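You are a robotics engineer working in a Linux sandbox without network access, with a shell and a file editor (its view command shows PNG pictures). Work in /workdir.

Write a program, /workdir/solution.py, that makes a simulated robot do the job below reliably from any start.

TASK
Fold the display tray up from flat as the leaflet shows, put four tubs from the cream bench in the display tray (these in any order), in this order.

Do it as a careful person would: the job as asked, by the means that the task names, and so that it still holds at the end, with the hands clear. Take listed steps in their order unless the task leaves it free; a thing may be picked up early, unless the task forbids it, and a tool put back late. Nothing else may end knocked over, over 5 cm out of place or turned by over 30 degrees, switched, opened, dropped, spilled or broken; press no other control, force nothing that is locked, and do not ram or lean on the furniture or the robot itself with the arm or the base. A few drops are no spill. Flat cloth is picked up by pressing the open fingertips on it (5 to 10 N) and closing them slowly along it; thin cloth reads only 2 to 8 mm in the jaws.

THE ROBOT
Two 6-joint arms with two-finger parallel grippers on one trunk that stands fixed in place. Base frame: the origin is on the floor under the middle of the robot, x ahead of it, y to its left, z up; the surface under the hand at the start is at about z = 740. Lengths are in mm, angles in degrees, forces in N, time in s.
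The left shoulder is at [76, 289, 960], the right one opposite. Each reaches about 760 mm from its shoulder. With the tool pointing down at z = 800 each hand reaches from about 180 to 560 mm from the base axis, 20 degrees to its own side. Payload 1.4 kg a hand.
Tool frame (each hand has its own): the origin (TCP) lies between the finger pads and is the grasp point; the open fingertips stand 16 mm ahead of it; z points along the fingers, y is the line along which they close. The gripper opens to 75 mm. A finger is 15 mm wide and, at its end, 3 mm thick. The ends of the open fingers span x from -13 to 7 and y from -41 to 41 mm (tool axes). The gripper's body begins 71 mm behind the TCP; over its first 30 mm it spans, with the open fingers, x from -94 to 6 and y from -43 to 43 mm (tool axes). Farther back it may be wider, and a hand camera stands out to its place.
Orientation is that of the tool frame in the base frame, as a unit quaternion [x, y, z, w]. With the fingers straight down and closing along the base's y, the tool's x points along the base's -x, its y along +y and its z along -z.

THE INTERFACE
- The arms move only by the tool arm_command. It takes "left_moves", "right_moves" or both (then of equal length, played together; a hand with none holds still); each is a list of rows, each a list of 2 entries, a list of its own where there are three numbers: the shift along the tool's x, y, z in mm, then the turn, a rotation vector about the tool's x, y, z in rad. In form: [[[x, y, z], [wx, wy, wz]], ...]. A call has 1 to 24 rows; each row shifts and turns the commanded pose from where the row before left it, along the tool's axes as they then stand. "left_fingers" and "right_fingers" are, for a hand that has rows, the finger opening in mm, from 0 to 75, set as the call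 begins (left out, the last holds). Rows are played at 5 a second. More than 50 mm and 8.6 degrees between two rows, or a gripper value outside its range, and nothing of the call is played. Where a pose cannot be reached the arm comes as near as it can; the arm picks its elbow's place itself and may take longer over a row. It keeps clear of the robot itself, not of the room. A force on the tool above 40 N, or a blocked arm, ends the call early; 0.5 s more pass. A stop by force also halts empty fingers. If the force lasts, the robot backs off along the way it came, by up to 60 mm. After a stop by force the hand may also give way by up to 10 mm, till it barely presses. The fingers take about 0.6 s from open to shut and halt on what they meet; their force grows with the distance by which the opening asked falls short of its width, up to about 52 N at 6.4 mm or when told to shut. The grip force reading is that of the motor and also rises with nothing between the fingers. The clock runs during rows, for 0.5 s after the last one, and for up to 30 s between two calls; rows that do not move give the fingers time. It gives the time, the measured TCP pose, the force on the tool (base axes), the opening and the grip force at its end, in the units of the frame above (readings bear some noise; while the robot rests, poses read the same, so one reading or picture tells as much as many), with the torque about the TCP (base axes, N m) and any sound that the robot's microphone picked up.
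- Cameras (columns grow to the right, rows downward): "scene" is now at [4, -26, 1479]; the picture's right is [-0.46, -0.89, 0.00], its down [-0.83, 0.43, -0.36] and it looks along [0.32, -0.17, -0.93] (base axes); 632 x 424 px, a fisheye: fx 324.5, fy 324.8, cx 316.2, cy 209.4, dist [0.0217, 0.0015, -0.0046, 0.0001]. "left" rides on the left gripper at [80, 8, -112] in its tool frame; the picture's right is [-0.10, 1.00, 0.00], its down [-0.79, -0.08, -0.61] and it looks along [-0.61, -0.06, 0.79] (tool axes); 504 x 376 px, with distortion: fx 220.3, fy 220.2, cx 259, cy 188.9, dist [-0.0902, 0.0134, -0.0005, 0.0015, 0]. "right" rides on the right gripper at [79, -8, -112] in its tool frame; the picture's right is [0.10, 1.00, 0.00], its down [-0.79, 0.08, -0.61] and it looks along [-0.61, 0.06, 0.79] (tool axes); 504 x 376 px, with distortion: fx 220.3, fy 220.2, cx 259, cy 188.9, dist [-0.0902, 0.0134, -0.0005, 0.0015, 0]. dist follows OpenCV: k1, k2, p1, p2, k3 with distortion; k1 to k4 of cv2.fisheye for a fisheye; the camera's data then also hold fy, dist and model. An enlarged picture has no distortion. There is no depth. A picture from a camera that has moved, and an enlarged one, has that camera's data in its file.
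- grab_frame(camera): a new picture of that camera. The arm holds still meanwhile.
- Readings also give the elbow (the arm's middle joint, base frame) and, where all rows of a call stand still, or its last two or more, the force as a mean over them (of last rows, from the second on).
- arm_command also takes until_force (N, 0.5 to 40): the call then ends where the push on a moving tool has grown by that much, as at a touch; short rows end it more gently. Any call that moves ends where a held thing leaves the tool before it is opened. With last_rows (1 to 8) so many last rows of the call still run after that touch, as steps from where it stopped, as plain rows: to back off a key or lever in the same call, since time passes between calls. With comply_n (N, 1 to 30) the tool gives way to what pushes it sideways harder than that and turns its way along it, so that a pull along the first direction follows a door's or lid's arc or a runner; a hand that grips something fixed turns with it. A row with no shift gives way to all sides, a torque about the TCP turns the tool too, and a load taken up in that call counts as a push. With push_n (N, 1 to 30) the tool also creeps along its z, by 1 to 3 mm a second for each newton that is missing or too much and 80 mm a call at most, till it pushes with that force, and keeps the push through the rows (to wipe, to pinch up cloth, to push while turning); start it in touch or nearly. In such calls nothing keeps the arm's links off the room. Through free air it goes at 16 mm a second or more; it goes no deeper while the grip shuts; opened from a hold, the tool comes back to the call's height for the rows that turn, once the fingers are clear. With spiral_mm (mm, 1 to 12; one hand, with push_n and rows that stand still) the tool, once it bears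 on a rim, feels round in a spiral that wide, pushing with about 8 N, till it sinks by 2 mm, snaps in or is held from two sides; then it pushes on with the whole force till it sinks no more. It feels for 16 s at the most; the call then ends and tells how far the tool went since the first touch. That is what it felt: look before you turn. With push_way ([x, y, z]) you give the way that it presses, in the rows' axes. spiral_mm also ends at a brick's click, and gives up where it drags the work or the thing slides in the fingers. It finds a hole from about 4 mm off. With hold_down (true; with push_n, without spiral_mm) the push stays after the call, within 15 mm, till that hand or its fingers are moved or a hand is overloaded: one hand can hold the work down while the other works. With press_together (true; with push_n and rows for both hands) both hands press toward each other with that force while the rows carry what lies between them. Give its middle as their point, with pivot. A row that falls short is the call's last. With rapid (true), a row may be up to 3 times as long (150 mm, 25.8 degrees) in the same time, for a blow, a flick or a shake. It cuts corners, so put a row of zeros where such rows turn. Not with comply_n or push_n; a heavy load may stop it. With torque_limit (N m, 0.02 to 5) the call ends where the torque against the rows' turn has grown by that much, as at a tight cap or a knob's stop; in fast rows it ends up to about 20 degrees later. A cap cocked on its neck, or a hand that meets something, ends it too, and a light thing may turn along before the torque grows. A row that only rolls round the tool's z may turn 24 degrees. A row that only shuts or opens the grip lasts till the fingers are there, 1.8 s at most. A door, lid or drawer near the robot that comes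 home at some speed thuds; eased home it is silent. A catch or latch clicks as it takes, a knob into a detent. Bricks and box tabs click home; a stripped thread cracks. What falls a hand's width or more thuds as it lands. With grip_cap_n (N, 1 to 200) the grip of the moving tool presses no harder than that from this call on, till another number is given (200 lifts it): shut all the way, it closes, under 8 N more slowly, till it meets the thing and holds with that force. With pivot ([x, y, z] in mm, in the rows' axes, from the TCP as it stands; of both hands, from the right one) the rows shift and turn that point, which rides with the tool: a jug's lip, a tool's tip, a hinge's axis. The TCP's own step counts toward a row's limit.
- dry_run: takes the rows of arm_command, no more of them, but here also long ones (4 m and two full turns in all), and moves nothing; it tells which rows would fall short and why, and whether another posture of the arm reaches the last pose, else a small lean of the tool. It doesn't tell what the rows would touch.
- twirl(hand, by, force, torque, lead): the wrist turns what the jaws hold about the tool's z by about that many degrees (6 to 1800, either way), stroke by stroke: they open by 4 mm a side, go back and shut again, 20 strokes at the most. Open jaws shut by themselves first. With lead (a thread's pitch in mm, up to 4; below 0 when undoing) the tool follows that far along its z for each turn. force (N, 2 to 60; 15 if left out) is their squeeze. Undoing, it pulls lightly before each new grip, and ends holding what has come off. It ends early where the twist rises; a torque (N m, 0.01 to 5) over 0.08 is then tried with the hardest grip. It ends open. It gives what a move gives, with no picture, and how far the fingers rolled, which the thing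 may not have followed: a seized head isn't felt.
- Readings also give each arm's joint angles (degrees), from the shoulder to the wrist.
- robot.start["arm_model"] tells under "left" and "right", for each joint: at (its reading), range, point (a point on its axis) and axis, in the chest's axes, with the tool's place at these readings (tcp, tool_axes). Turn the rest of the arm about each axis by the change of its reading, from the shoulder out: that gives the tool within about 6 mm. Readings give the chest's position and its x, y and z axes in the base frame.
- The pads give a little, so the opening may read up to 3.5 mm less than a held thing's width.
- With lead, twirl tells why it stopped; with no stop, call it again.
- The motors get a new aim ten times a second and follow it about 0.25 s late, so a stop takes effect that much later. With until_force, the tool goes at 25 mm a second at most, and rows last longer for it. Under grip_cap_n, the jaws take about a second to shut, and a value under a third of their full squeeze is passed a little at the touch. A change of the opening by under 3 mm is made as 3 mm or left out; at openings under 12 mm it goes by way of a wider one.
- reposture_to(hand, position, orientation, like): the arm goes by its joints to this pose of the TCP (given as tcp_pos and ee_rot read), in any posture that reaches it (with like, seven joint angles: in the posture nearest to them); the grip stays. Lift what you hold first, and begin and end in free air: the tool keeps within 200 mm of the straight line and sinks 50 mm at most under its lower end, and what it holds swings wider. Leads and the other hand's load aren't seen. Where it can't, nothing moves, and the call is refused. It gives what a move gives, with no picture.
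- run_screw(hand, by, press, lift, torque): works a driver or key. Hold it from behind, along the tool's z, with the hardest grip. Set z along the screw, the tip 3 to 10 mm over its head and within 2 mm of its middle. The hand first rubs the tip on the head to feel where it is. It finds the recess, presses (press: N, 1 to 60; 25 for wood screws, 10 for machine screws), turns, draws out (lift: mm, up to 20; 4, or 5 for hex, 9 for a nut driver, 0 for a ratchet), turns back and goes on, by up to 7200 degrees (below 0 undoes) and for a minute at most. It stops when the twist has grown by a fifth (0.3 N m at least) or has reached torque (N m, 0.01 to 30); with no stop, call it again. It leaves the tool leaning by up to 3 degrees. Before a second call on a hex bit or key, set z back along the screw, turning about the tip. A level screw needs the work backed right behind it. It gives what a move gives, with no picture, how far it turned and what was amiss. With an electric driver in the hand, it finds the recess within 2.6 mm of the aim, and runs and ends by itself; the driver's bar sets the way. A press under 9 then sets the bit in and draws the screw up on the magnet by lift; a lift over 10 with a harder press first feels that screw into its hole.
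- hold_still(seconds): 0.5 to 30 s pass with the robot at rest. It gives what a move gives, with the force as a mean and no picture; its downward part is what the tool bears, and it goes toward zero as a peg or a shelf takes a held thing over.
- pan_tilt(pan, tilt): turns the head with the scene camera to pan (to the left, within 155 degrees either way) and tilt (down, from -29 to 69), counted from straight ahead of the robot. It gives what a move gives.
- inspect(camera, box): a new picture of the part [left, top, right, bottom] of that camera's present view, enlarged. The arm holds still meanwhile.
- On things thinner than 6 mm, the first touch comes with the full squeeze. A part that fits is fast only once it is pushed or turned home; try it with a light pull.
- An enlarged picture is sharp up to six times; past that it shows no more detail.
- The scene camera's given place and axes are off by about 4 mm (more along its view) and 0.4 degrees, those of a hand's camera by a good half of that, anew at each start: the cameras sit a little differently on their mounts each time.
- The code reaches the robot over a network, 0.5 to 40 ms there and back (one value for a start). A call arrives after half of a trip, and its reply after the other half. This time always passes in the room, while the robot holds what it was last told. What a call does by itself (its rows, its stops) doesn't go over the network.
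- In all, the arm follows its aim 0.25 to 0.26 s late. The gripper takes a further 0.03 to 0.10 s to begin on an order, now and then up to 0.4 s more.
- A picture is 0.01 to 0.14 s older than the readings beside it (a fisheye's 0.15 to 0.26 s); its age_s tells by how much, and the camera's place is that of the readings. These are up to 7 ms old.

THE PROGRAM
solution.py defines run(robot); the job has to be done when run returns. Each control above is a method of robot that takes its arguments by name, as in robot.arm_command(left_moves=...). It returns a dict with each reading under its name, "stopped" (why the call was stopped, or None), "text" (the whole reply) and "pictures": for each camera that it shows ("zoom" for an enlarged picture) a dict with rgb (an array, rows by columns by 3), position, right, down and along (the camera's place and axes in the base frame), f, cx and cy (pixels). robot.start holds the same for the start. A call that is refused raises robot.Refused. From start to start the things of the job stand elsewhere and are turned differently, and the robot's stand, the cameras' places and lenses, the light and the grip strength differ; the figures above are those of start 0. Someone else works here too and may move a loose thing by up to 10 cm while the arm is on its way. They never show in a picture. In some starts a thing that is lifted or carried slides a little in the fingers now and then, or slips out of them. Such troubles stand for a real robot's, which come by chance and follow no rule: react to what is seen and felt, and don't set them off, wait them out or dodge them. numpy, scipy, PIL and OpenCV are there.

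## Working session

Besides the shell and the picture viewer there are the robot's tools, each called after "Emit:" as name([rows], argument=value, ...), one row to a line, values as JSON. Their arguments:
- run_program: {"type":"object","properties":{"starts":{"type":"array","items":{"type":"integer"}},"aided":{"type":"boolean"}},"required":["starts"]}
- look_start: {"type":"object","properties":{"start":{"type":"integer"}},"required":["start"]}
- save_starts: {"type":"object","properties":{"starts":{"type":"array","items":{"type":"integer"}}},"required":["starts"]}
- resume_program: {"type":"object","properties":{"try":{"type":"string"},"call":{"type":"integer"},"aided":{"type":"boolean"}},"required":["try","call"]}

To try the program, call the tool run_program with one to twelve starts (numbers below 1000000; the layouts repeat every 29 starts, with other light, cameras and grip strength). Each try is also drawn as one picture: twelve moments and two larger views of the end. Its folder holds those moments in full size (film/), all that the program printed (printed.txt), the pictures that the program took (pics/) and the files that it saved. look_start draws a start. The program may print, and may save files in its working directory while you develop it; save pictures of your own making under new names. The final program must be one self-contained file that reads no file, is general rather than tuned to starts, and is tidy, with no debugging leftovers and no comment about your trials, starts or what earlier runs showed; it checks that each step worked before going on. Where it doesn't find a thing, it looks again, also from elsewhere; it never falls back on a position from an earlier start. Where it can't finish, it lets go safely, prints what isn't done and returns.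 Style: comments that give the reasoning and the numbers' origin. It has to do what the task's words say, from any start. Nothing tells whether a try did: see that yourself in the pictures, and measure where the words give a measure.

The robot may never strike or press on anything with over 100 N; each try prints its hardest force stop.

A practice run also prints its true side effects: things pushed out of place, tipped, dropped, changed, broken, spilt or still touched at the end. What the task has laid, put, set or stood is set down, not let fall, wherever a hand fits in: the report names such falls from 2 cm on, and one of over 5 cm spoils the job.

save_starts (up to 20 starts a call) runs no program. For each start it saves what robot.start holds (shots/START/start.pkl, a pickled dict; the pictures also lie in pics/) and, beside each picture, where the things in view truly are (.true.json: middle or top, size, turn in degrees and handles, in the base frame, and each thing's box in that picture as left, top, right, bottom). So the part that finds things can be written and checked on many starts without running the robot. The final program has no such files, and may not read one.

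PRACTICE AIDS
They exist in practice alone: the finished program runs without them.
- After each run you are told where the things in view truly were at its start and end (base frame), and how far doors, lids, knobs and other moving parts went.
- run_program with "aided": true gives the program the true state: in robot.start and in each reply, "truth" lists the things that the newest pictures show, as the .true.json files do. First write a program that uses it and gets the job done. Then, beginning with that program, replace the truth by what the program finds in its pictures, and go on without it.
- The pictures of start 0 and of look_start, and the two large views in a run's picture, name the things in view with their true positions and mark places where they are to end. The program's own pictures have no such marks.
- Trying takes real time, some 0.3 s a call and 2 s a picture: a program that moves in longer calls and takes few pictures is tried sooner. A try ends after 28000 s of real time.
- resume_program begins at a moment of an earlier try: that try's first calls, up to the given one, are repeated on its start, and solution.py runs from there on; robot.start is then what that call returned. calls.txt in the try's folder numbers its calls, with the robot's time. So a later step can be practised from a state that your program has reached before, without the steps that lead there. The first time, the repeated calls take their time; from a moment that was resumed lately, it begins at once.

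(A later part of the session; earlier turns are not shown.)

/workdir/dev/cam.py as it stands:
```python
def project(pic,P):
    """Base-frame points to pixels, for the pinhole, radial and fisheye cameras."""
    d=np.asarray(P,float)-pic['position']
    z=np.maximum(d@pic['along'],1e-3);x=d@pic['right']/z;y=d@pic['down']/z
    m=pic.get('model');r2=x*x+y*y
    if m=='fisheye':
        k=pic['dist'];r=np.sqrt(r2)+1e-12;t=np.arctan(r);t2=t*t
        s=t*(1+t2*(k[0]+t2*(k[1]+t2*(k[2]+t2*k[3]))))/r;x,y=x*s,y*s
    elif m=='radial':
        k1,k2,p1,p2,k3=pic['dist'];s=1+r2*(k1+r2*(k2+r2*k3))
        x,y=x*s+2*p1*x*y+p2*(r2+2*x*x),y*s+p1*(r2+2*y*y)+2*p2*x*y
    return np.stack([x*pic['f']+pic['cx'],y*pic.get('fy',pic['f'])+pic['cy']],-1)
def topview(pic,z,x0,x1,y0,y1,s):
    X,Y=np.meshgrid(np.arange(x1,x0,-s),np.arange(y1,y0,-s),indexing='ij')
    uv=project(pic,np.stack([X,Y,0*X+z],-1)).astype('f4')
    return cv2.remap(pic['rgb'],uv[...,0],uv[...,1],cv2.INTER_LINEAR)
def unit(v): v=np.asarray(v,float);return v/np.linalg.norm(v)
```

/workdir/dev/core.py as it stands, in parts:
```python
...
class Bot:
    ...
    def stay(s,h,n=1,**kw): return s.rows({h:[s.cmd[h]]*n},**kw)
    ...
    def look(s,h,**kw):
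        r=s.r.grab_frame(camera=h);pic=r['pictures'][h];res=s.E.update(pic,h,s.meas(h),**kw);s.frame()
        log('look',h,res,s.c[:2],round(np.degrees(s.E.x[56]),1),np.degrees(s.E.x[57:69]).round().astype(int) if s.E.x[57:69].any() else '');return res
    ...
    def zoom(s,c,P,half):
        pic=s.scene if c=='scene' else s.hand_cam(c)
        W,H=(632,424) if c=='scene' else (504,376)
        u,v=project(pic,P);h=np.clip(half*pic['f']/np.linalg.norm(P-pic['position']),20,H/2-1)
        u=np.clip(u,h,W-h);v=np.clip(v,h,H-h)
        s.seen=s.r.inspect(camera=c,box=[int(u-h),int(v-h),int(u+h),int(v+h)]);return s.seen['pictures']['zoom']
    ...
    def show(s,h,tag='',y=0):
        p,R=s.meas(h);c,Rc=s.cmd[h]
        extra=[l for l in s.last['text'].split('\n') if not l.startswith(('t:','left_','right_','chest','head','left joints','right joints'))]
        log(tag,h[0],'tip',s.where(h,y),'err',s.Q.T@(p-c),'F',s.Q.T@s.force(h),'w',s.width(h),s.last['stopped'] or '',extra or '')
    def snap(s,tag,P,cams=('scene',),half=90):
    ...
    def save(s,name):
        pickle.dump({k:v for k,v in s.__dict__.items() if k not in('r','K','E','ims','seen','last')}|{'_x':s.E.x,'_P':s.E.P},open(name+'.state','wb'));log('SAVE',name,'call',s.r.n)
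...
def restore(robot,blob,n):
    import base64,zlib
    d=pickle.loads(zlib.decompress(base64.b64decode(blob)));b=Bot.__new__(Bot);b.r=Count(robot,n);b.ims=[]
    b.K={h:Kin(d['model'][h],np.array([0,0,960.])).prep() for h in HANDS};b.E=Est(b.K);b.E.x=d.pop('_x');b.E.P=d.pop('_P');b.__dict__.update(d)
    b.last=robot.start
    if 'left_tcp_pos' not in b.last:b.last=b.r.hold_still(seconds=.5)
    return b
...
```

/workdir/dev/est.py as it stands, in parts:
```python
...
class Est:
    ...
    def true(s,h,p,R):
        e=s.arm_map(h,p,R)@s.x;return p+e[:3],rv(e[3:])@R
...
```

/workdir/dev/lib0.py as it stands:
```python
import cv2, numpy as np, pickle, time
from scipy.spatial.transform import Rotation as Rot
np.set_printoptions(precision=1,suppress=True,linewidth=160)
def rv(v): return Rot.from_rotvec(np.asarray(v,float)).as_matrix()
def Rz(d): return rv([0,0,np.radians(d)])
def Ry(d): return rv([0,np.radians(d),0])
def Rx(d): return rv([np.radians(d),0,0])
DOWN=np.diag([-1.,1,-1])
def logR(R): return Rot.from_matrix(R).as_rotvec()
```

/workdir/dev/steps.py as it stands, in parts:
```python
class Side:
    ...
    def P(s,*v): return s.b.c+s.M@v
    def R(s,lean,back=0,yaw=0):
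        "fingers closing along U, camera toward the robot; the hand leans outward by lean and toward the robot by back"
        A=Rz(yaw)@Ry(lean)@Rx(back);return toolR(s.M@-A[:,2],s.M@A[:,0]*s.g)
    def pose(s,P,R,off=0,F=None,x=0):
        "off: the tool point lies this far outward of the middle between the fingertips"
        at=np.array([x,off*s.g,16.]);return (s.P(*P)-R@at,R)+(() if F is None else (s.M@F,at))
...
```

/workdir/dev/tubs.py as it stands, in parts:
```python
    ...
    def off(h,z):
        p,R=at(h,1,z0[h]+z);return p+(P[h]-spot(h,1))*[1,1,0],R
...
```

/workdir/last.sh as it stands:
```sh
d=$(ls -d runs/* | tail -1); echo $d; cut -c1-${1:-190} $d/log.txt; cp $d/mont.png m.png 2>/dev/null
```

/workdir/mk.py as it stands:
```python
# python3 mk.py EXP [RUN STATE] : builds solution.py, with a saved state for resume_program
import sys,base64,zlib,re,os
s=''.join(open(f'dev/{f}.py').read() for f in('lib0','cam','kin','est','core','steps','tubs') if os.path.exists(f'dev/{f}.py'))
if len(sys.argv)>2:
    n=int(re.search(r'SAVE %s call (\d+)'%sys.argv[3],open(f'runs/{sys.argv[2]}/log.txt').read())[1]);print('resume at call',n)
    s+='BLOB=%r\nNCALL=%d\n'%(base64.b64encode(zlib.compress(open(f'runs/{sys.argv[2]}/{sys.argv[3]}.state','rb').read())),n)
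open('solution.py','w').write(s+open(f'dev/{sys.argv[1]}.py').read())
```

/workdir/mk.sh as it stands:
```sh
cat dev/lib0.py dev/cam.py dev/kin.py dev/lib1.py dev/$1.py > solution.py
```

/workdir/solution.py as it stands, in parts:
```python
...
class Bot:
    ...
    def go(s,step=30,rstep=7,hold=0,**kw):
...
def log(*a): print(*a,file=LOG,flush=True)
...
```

View /workdir/m.png

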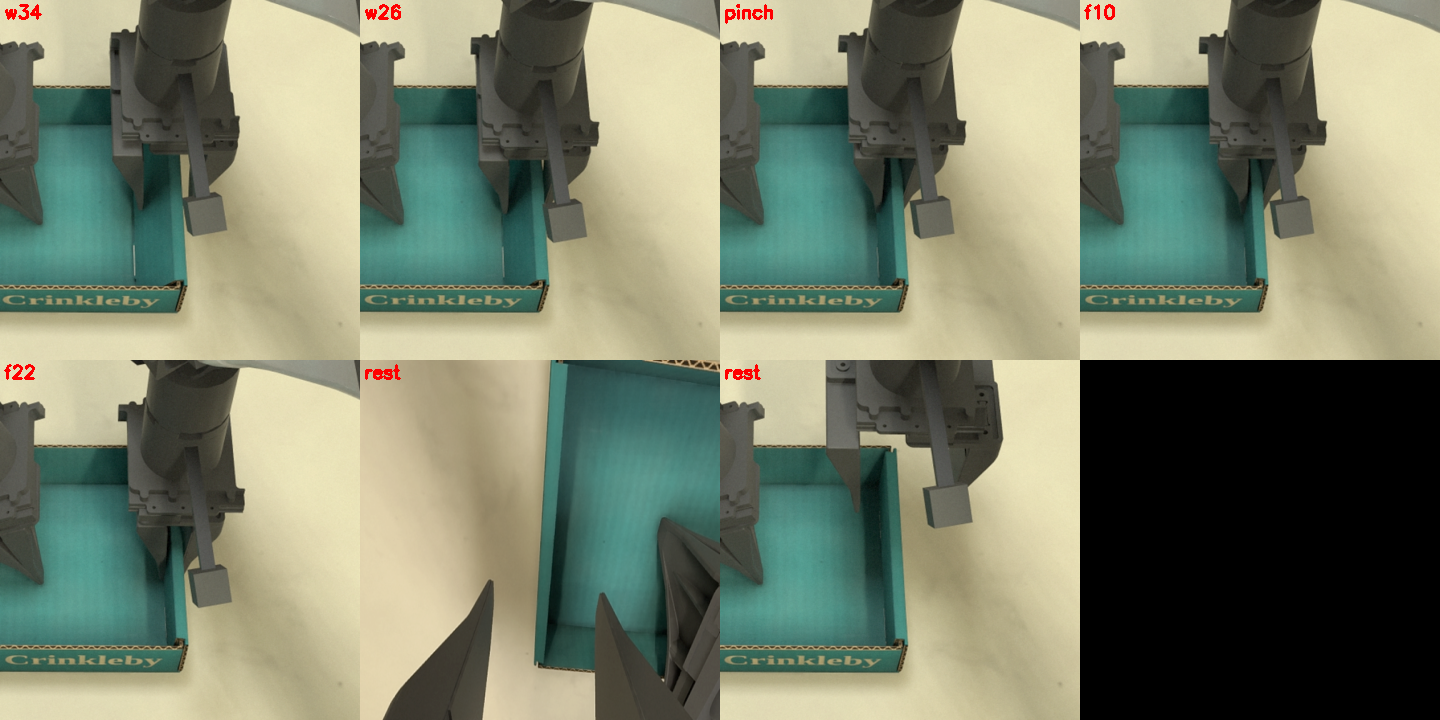

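```bash
cd /workdir && cat runs/043_start3/printed.txt | head -20; tail -20 runs/043_start3/calls.txt | cut -c1-200; ls runs/043_start3/pics | tail -5
```

```text
181 296.2 s arm_command
182 296.3 s inspect
183 296.3 s inspect
184 299.5 s arm_command
185 301.2 s arm_command
186 301.2 s inspect
187 302.4 s arm_command
188 302.4 s inspect
189 304.6 s arm_command
190 304.6 s inspect
191 305.8 s arm_command
192 307.1 s arm_command
193 307.1 s inspect
194 308.5 s arm_command
195 308.6 s inspect
196 310.1 s arm_command
197 311.2 s arm_command
198 313.3 s arm_command
199 313.4 s inspect
200 313.4 s inspect
239_zoom.png
244_zoom.json
244_zoom.png
245_zoom.json
245_zoom.png
```

```bash
cd /workdir
cat > dev/e17.py <<'EOF'
def run(robot):
    b=restore(robot,BLOB,NCALL)
    S=Side(b,'right');h=S.h;R=S.R(0);V=S.P(85,0,40)
    b.stay(h,**{h+'_fingers':0});b.go(**{h:S.pose([83,0,60],R)},step=15)
    for f in(2,6,12,20,28):
        b.go(**{h:S.pose([83,0,52],R,0,[0,0,-f])},step=4);S.show(h,'f%d'%f);log(b.last['text'][-200:].split('\n')[-1],[k for k in b.last if 'oun' in k]);b.snap('f%d'%f,V,(h,),60)
    b.go(**{h:S.pose([83,0,90],R)},step=10);b.snap('rest',V,(h,'scene'),100);b.save('seated')
EOF
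python3 mk.py e17 043_start3 end1
```

```text
resume at call 200
```

Emit:
resume_program(try="043_start3", call=200, aided=true)

```text
start 3: the program ran to its end; ended at 323 s after 15 calls; force stops 0; side effects: tub tray is still touched; picture: runs/044_start3/film.png
truly, at the start (base frame, mm): display tray middle [435.0, -38.0, 741.0], turned 167.0 degrees; tub middle [502.0, 242.0, 780.0], turned -120.0 degrees; display tray inside top [434.0, -42.0, 743.0], turned 167.0 degrees; tub middle [570.0, -294.0, 780.0], turned -97.0 degrees; tub middle [582.0, 367.0, 780.0], turned -109.0 degrees; tub middle [374.0, -246.0, 780.0], turned -115.0 degrees; display tray back wall middle [411.0, -141.0, 741.0], turned to 0.0 degrees (shut 90.0, open 0.0); display tray right back ear middle [293.0, -112.0, 741.0], turned to -0.0 degrees (shut 90.0, open 0.0); display tray right outer wall middle [325.0, -12.0, 741.0], turned to 0.0 degrees (shut 90.0, open 0.0); display tray right wall top middle [299.0, -6.0, 741.0], turned to 0.0 degrees (shut 90.0, open 0.0); display tray left back ear middle [529.0, -168.0, 741.0], turned to 0.0 degrees (shut 90.0, open 0.0); display tray right inner wall middle [273.0, 0.0, 741.0], turned to 0.0 degrees (shut 90.0, open 0.0); display tray left outer wall middle [544.0, -64.0, 741.0], turned to 0.0 degrees (shut 90.0, open 0.0); display tray left wall top middle [571.0, -70.0, 741.0], turned to 0.0 degrees (shut 90.0, open 0.0); display tray front wall middle [459.0, 65.0, 741.0], turned to 0.0 degrees (shut 90.0, open 0.0); display tray left inner wall middle [597.0, -77.0, 741.0], turned to 0.0 degrees (shut 90.0, open 0.0)
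truly, at the end (base frame, mm): display tray middle [434.0, -5.0, 741.0], turned -90.0 degrees; display tray inside top [438.0, -5.0, 743.0], turned -90.0 degrees; tub middle [392.0, 433.0, 780.0], turned -79.0 degrees; tub middle [496.0, -434.0, 780.0], turned -115.0 degrees; tub middle [485.0, 442.0, 780.0], turned -98.0 degrees; display tray right wall top middle [433.0, -90.0, 789.0], turned to 94.8 degrees (shut 90.0, open 0.0); display tray right outer wall middle [433.0, -93.0, 766.0], turned to 89.4 degrees (shut 90.0, open 0.0); display tray right inner wall middle [433.0, -86.0, 765.0], turned to 84.3 degrees (shut 90.0, open 0.0); display tray front wall middle [352.0, -4.0, 766.0], turned to 88.0 degrees (shut 90.0, open 0.0); display tray left front ear middle [389.0, 85.0, 766.0], turned to 82.5 degrees (shut 90.0, open 0.0); display tray left back ear middle [481.0, 81.0, 766.0], turned to 87.7 degrees (shut 90.0, open 0.0); display tray right back ear middle [479.0, -90.0, 766.0], turned to 89.6 degrees (shut 90.0, open 0.0); display tray right front ear middle [388.0, -90.0, 766.0], turned to 89.6 degrees (shut 90.0, open 0.0); display tray back wall middle [516.0, -5.0, 766.0], turned to 88.0 degrees (shut 90.0, open 0.0); display tray left outer wall middle [435.0, 108.0, 742.0], turned to 0.2 degrees (shut 90.0, open 0.0); display tray left wall top middle [435.0, 135.0, 742.0], turned to -0.0 degrees (shut 90.0, open 0.0)
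truly, parts that move: display tray back wall turns from 90 (shut) to 0 (open) degrees: 0 at the start, 0 to 88 on the way, 88 at the end; display tray right back ear turns from 90 (shut) to 0 (open) degrees: -0 at the start, -0 to 89.8 on the way, 89.6 at the end; display tray right outer wall turns from 90 (shut) to 0 (open) degrees: 0 at the start, 0 to 90.1 on the way, 89.4 at the end; display tray right wall top turns from 90 (shut) to 0 (open) degrees: 0 at the start, 0 to 98.1 on the way, 94.8 at the end; display tray left back ear turns from 90 (shut) to 0 (open) degrees: 0 at the start, 0 to 87.9 on the way, 87.7 at the end; display tray right inner wall turns from 90 (shut) to 0 (open) degrees: 0 at the start, 0 to 109 on the way, 84.3 at the end; display tray left outer wall turns from 90 (shut) to 0 (open) degrees: 0 at the start, 0 to 0.2 on the way, 0.2 at the end; display tray left wall top turns from 90 (shut) to 0 (open) degrees: 0 at the start, 0 to 0 on the way, -0 at the end
```

```bash
cd /workdir && sh last.sh 200
```

```text
runs/044_start3
f2 r tip [83.9 -2.8 53.9] lean [ 0.1 -0.4] err [ 0.4 -2.7  3.6] F [ 2.5 -3.8  9.4] w 0.0 39.3 
heard: click, click []
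SNAP f2 ([434.0, -5.0, 741.0], -90.0, 0) bw=88 fw=88 lbe=88 lfe=82 rbe=90 rfe=90 riw=98 row=90 rwt=81
f6 r tip [84.3 -2.8 53.1] lean [-0.1 -0.3] err [-0.2 -2.7  6.2] F [ 1.6 -0.5 16.3] w 0.0 39.1 
head pan, tilt: [0.0, 60.0] []
SNAP f6 ([434.0, -5.0, 741.0], -90.0, 0) bw=88 fw=88 lbe=88 lfe=82 rbe=90 rfe=90 riw=96 row=90 rwt=83
f12 r tip [84.5 -2.6 51.5] lean [-0.2 -0.4] err [-1.7 -2.4  9.6] F [-0.6  1.5 21.2] w 0.0 38.8 
head pan, tilt: [0.0, 60.0] []
SNAP f12 ([434.0, -5.0, 741.0], -90.0, 0) bw=88 fw=88 lbe=88 lfe=82 rbe=90 rfe=90 riw=90 row=89 rwt=89
f20 r tip [85.6 -4.4 48.7] lean [-0.4 -0.7] err [-2.8 -4.  13.5] F [ 0.  -0.4 26.4] w 0.0 39.3 
head pan, tilt: [0.0, 60.0] []
SNAP f20 ([434.0, -5.0, 741.0], -90.0, 0) bw=88 fw=88 lbe=88 lfe=82 rbe=90 rfe=90 riw=84 row=90 rwt=95
f28 r tip [86.4 -6.3 44.4] lean [-0.6 -1.2] err [-4.3 -5.6 15.8] F [-2.3  4.4 32.6] w 0.0 39.1 
head pan, tilt: [0.0, 60.0] []
SNAP f28 ([434.0, -5.0, 741.0], -90.0, 0) bw=88 fw=88 lbe=88 lfe=82 rbe=90 rfe=90 riw=84 row=90 rwt=95
SNAP rest ([434.0, -5.0, 741.0], -90.0, 0) bw=88 fw=88 lbe=88 lfe=82 rbe=90 rfe=90 riw=84 row=89 rwt=95
SAVE seated call 215
```

```bash
cd /workdir
ls shots | tr '\n' ' '; cat > t.py <<'EOF'
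import pickle,glob,json
exec(open('dev/lib0.py').read());exec(open('dev/cam.py').read())
I=[]
for n in range(29):
    s=pickle.load(open(f'shots/{n}/start.pkl','rb'));t=topview(s['pictures']['scene'],740,50,950,-750,750,5)[...,::-1].copy()
    cv2.putText(t,str(n),(2,14),0,.5,(0,0,255),2);I.append(t)
I.append(I[0]*0);cv2.imwrite('m.png',np.vstack([np.hstack(I[i:i+5]) for i in range(0,30,5)]))
EOF
python3 t.py
```

```text
0 1 10 11 12 13 14 15 16 17 18 19 2 20 21 22 23 24 25 26 27 28 3 4 5 6 7 8 9 
```

View /workdir/m.png

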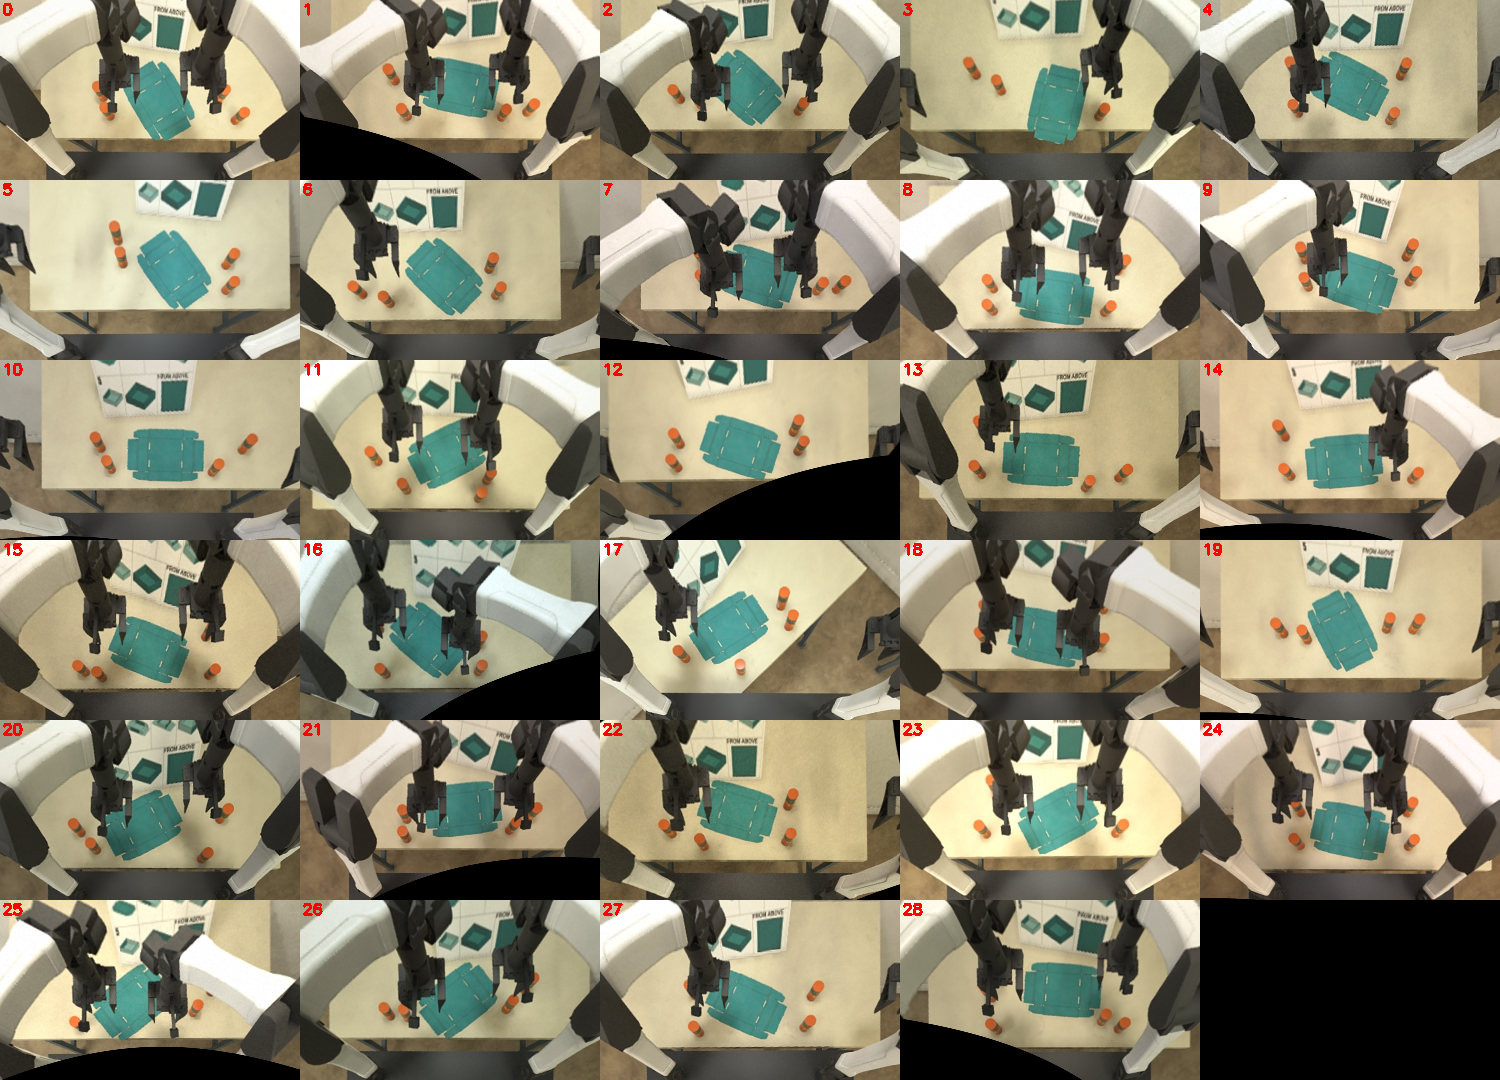

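```bash
cd /workdir && cat > t.py <<'EOF'
import pickle,glob,json
exec(open('dev/lib0.py').read());exec(open('dev/cam.py').read())
for n in range(29):
    T={}
    for f in glob.glob(f'shots/{n}/pics/*.true.json'):
        for t in json.load(open(f))['things']:T[t['name']]=t
    l=T.get('leaflet');d=T.get('display tray')
    if n==5:print(l)
    print(n,l and (l['centre'],l['yaw']),d and (d['centre'][:2],d['yaw']))
I=[]
for r in('012_start24','018_start8','010_start27','026_start10','026_start3','005_start5'):
    f=sorted(glob.glob(f'runs/{r}/pics/*scene.json'))
    if not f:continue
    f=f[-1];p={k:np.array(v) if isinstance(v,list) else v for k,v in json.load(open(f)).items()};p['rgb']=cv2.imread(f[:-4]+'png')
    try:I.append(topview(p,740,50,950,-750,750,3))
    except Exception as e:print(f,e,p.keys())
cv2.imwrite('m.png',np.vstack([np.hstack((I+I)[i:i+3]) for i in(0,3)]))
EOF
python3 t.py
```

```text
0 None ([445.0, -40.0], -149.0)
1 None ([510.0, -41.0], 78.0)
2 None ([519.0, 25.0], 46.0)
3 None ([435.0, -38.0], 167.0)
4 None ([524.0, -1.0], 63.0)
None
5 None ([507.0, -121.0], 35.0)
6 None ([471.0, 30.0], 46.0)
7 None ([474.0, -37.0], -108.0)
8 None ([368.0, -29.0], -99.0)
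9 None ([449.0, -39.0], -108.0)
10 None ([474.0, -71.0], -91.0)
11 None ([484.0, 18.0], 117.0)
12 None ([518.0, 43.0], 71.0)
13 None ([453.0, 43.0], 87.0)
14 None ([444.0, 29.0], 95.0)
15 None ([403.0, -2.0], 68.0)
16 None ([449.0, 111.0], -131.0)
17 None ([516.0, 101.0], 123.0)
18 None ([467.0, 12.0], -103.0)
19 None ([493.0, 40.0], 27.0)
20 None ([421.0, 42.0], -62.0)
21 None ([504.0, -61.0], -83.0)
22 None ([503.0, 55.0], -106.0)
23 None ([445.0, -43.0], 117.0)
24 None ([403.0, 10.0], -101.0)
25 None ([438.0, 89.0], 129.0)
26 None ([445.0, -42.0], -52.0)
27 None ([419.0, 18.0], -115.0)
28 None ([492.0, -66.0], -94.0)
```

View /workdir/m.png

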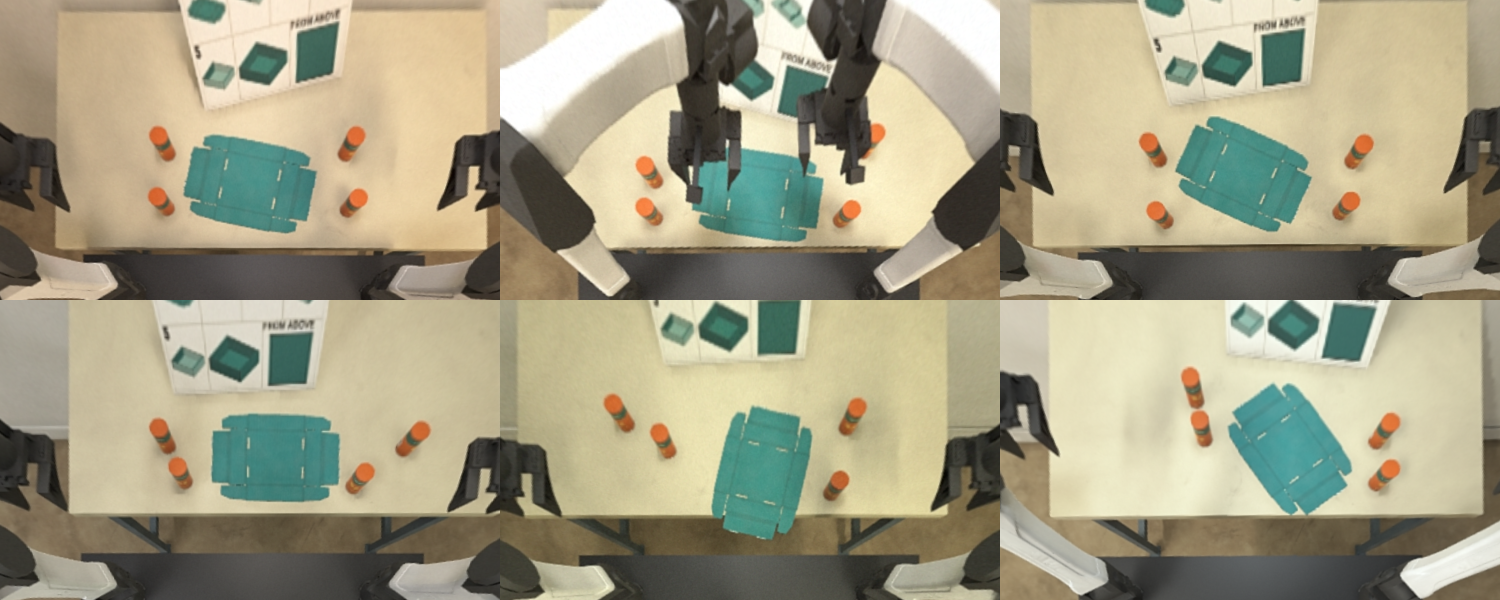

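```bash
cd /workdir && grep -h '^look\|^flat\|^tips' runs/019_start3/log.txt runs/012_start24/log.txt runs/010_start27/log.txt | cut -c1-120 | head -40; grep -h '^guess\|^flat\|^arm' runs/028_start3/log.txt runs/027_start3/log.txt runs/029_start3/log.txt| cut -c1-150; python3 -c "
import pickle;s=pickle.load(open('shots/5/start.pkl','rb'));print([k for k in s]);print(s['chest position'],s['pictures']['scene'].keys())
import glob,cv2;f=sorted(glob.glob('runs/040_start3/pics/*zoom.png'));print([cv2.imread(g).shape for g in f[-3:]])"
```

```text
flat 82268 (186, 239) [431.  -34.8 740. ] -13.22083590555792
tips left [-0.2  3.1 -3.9  3.5] [ 0. -0.  0. -0.] [ 0.5 -1.1  2.1]
look left (150, 189) [435.3 -37.7] -13.4 
look left (140, 191) [436.7 -39.3] -13.6 
look left (156, 202) [438.2 -40.5] -13.7 
look left (121, 140) [438.4 -39.4] -13.7 
tips right [ 2.1 -6.9 -6.4 -7.2] [-0.   0.1  0.2  0.3] [0.5 1.1 4.6]
look right (120, 191) [437.4 -39.5] -13.8 
look right (155, 198) [437.8 -38.8] -13.7 
look right (154, 204) [436.6 -40.6] -13.8 
look right (117, 135) [436.7 -40.8] -13.8 
look right (71, 120) [437. -42.] -13.8 
flat 80924 (219, 222) [405.5   3.7 740. ] -101.66875689200688
tips left [ 8.8  3.7 -0.7  4. ] [-0.2 -0.1 -0.  -0.1] [-1.  -1.6  5.2]
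look left (167, 201) [404.1   5.3] -101.5 
look left (147, 176) [403.6   4.8] -101.5 
look left (156, 186) [402.5   5.9] -101.4 
look left (136, 154) [402.6   6.6] -101.4 
tips right [-2.7  0.7 -7.8  2.2] [ 0.1 -0.2  0.1  0.1] [ 1.3 -0.7  2.7]
look right (170, 204) [404.2   7.8] -101.3 
look right (139, 189) [406.6  10.8] -101.0 
look right (149, 188) [407.5  11.7] -100.9 
look right (126, 149) [407.3  11.7] -100.9 
look right (72, 130) [406.9  13.6] -100.8 
arm [-65. 110.   0.]
guess [461.4   6.2] -31.9568131566584 of -35 from -13.810534676051597
flat 82984 (185, 230) [453.6  -1.  740. ] -38.94067918569394
arm [-140.  102.    0.]
guess [462.5   2. ] -34.89543752184737 of -35 from -38.94067918569394
flat 82592 (200, 217) [458.1  -0.7 740. ] -68.67768416110468
arm [-168.   -0.    0.]
guess [462.5   3.6] -32.68091763621955 of -35 from -68.67768416110468
flat 82396 (209, 212) [450.9  -0.5 740. ] -91.54111466185903
arm [-166.  -60.    0.]
guess [463.7   3.7] -33.98476091782672 of -35 from -91.54111466185903
flat 82796 (181, 218) [442.8   3.  740. ] -115.73008240490624
arm [-110. -106.    0.]
guess [462.1   3.4] -33.85813614638195 of -35 from -115.73008240490624
flat 82904 (193, 231) [456.1   0.9 740. ] -142.7283470243655
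arm [ -30. -110.    0.]
guess [449.5   4.9] -30.888645446596513 of -37.27165297563451 from -142.7283470243655
flat 82084 (193, 238) [452.5  -0.8 740. ] -166.18649130240405
arm [-115.  108.    0.]
guess [456.4   8.2] -37.18589439434996 of -35 from -13.810534676051597
flat 83100 (182, 236) [393.3 -11.8 740. ] -23.68630916001949
arm [-115.  108.    0.]
guess [452.4   4.5] -38.00007540117029 of -35 from -23.68630916001949
flat 81804 (156, 237) [360.5  -5.4 740. ] -24.893787451212997
arm [ -0. 112.   0.]
guess [444.7  -5.7] 29.925820270757995 of 40 from -24.893787451212997
flat 82500 (177, 238) [441.8   0.1 740. ] -180.61086470874773
arm [  -0. -112.    0.]
guess [453.3   0.9] -2.717693568947084 of 0.6108647087477266 from -180.61086470874773
flat 82552 (185, 240) [449.1  -0.5 740. ] -1.1709346622704613
arm [  0. 110.   0.]
guess [438.4   0.8] 16.23683396223771 of 20.953695078867085 from -13.810534676051597
flat 81832 (181, 240) [446.3  -4.1 740. ] -1.1674713392271667
['stopped', 'text', 't', 'left_tcp_pos', 'left_ee_rot', 'left_ft_force', 'left_ft_torque', 'left_gripper_width', 'left_grip_force', 'left_joint angles', 'left_elbow', 'right_tcp_pos', 'right_ee_rot', 'right_ft_force', 'right_ft_torque', 'right_gripper_width', 'right_grip_force', 'right_joint angles', 'right_elbow', 'chest position', 'chest axes', 'head pan, tilt', 'pictures', 'arm_model']
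[-0.0, -0.0, 960.0] dict_keys(['position', 'right', 'down', 'along', 'f', 'cx', 'cy', 'fy', 'dist', 'model', 'age_s', 'rgb'])
[(632, 632, 3), (376, 504, 3), (632, 632, 3)]
```

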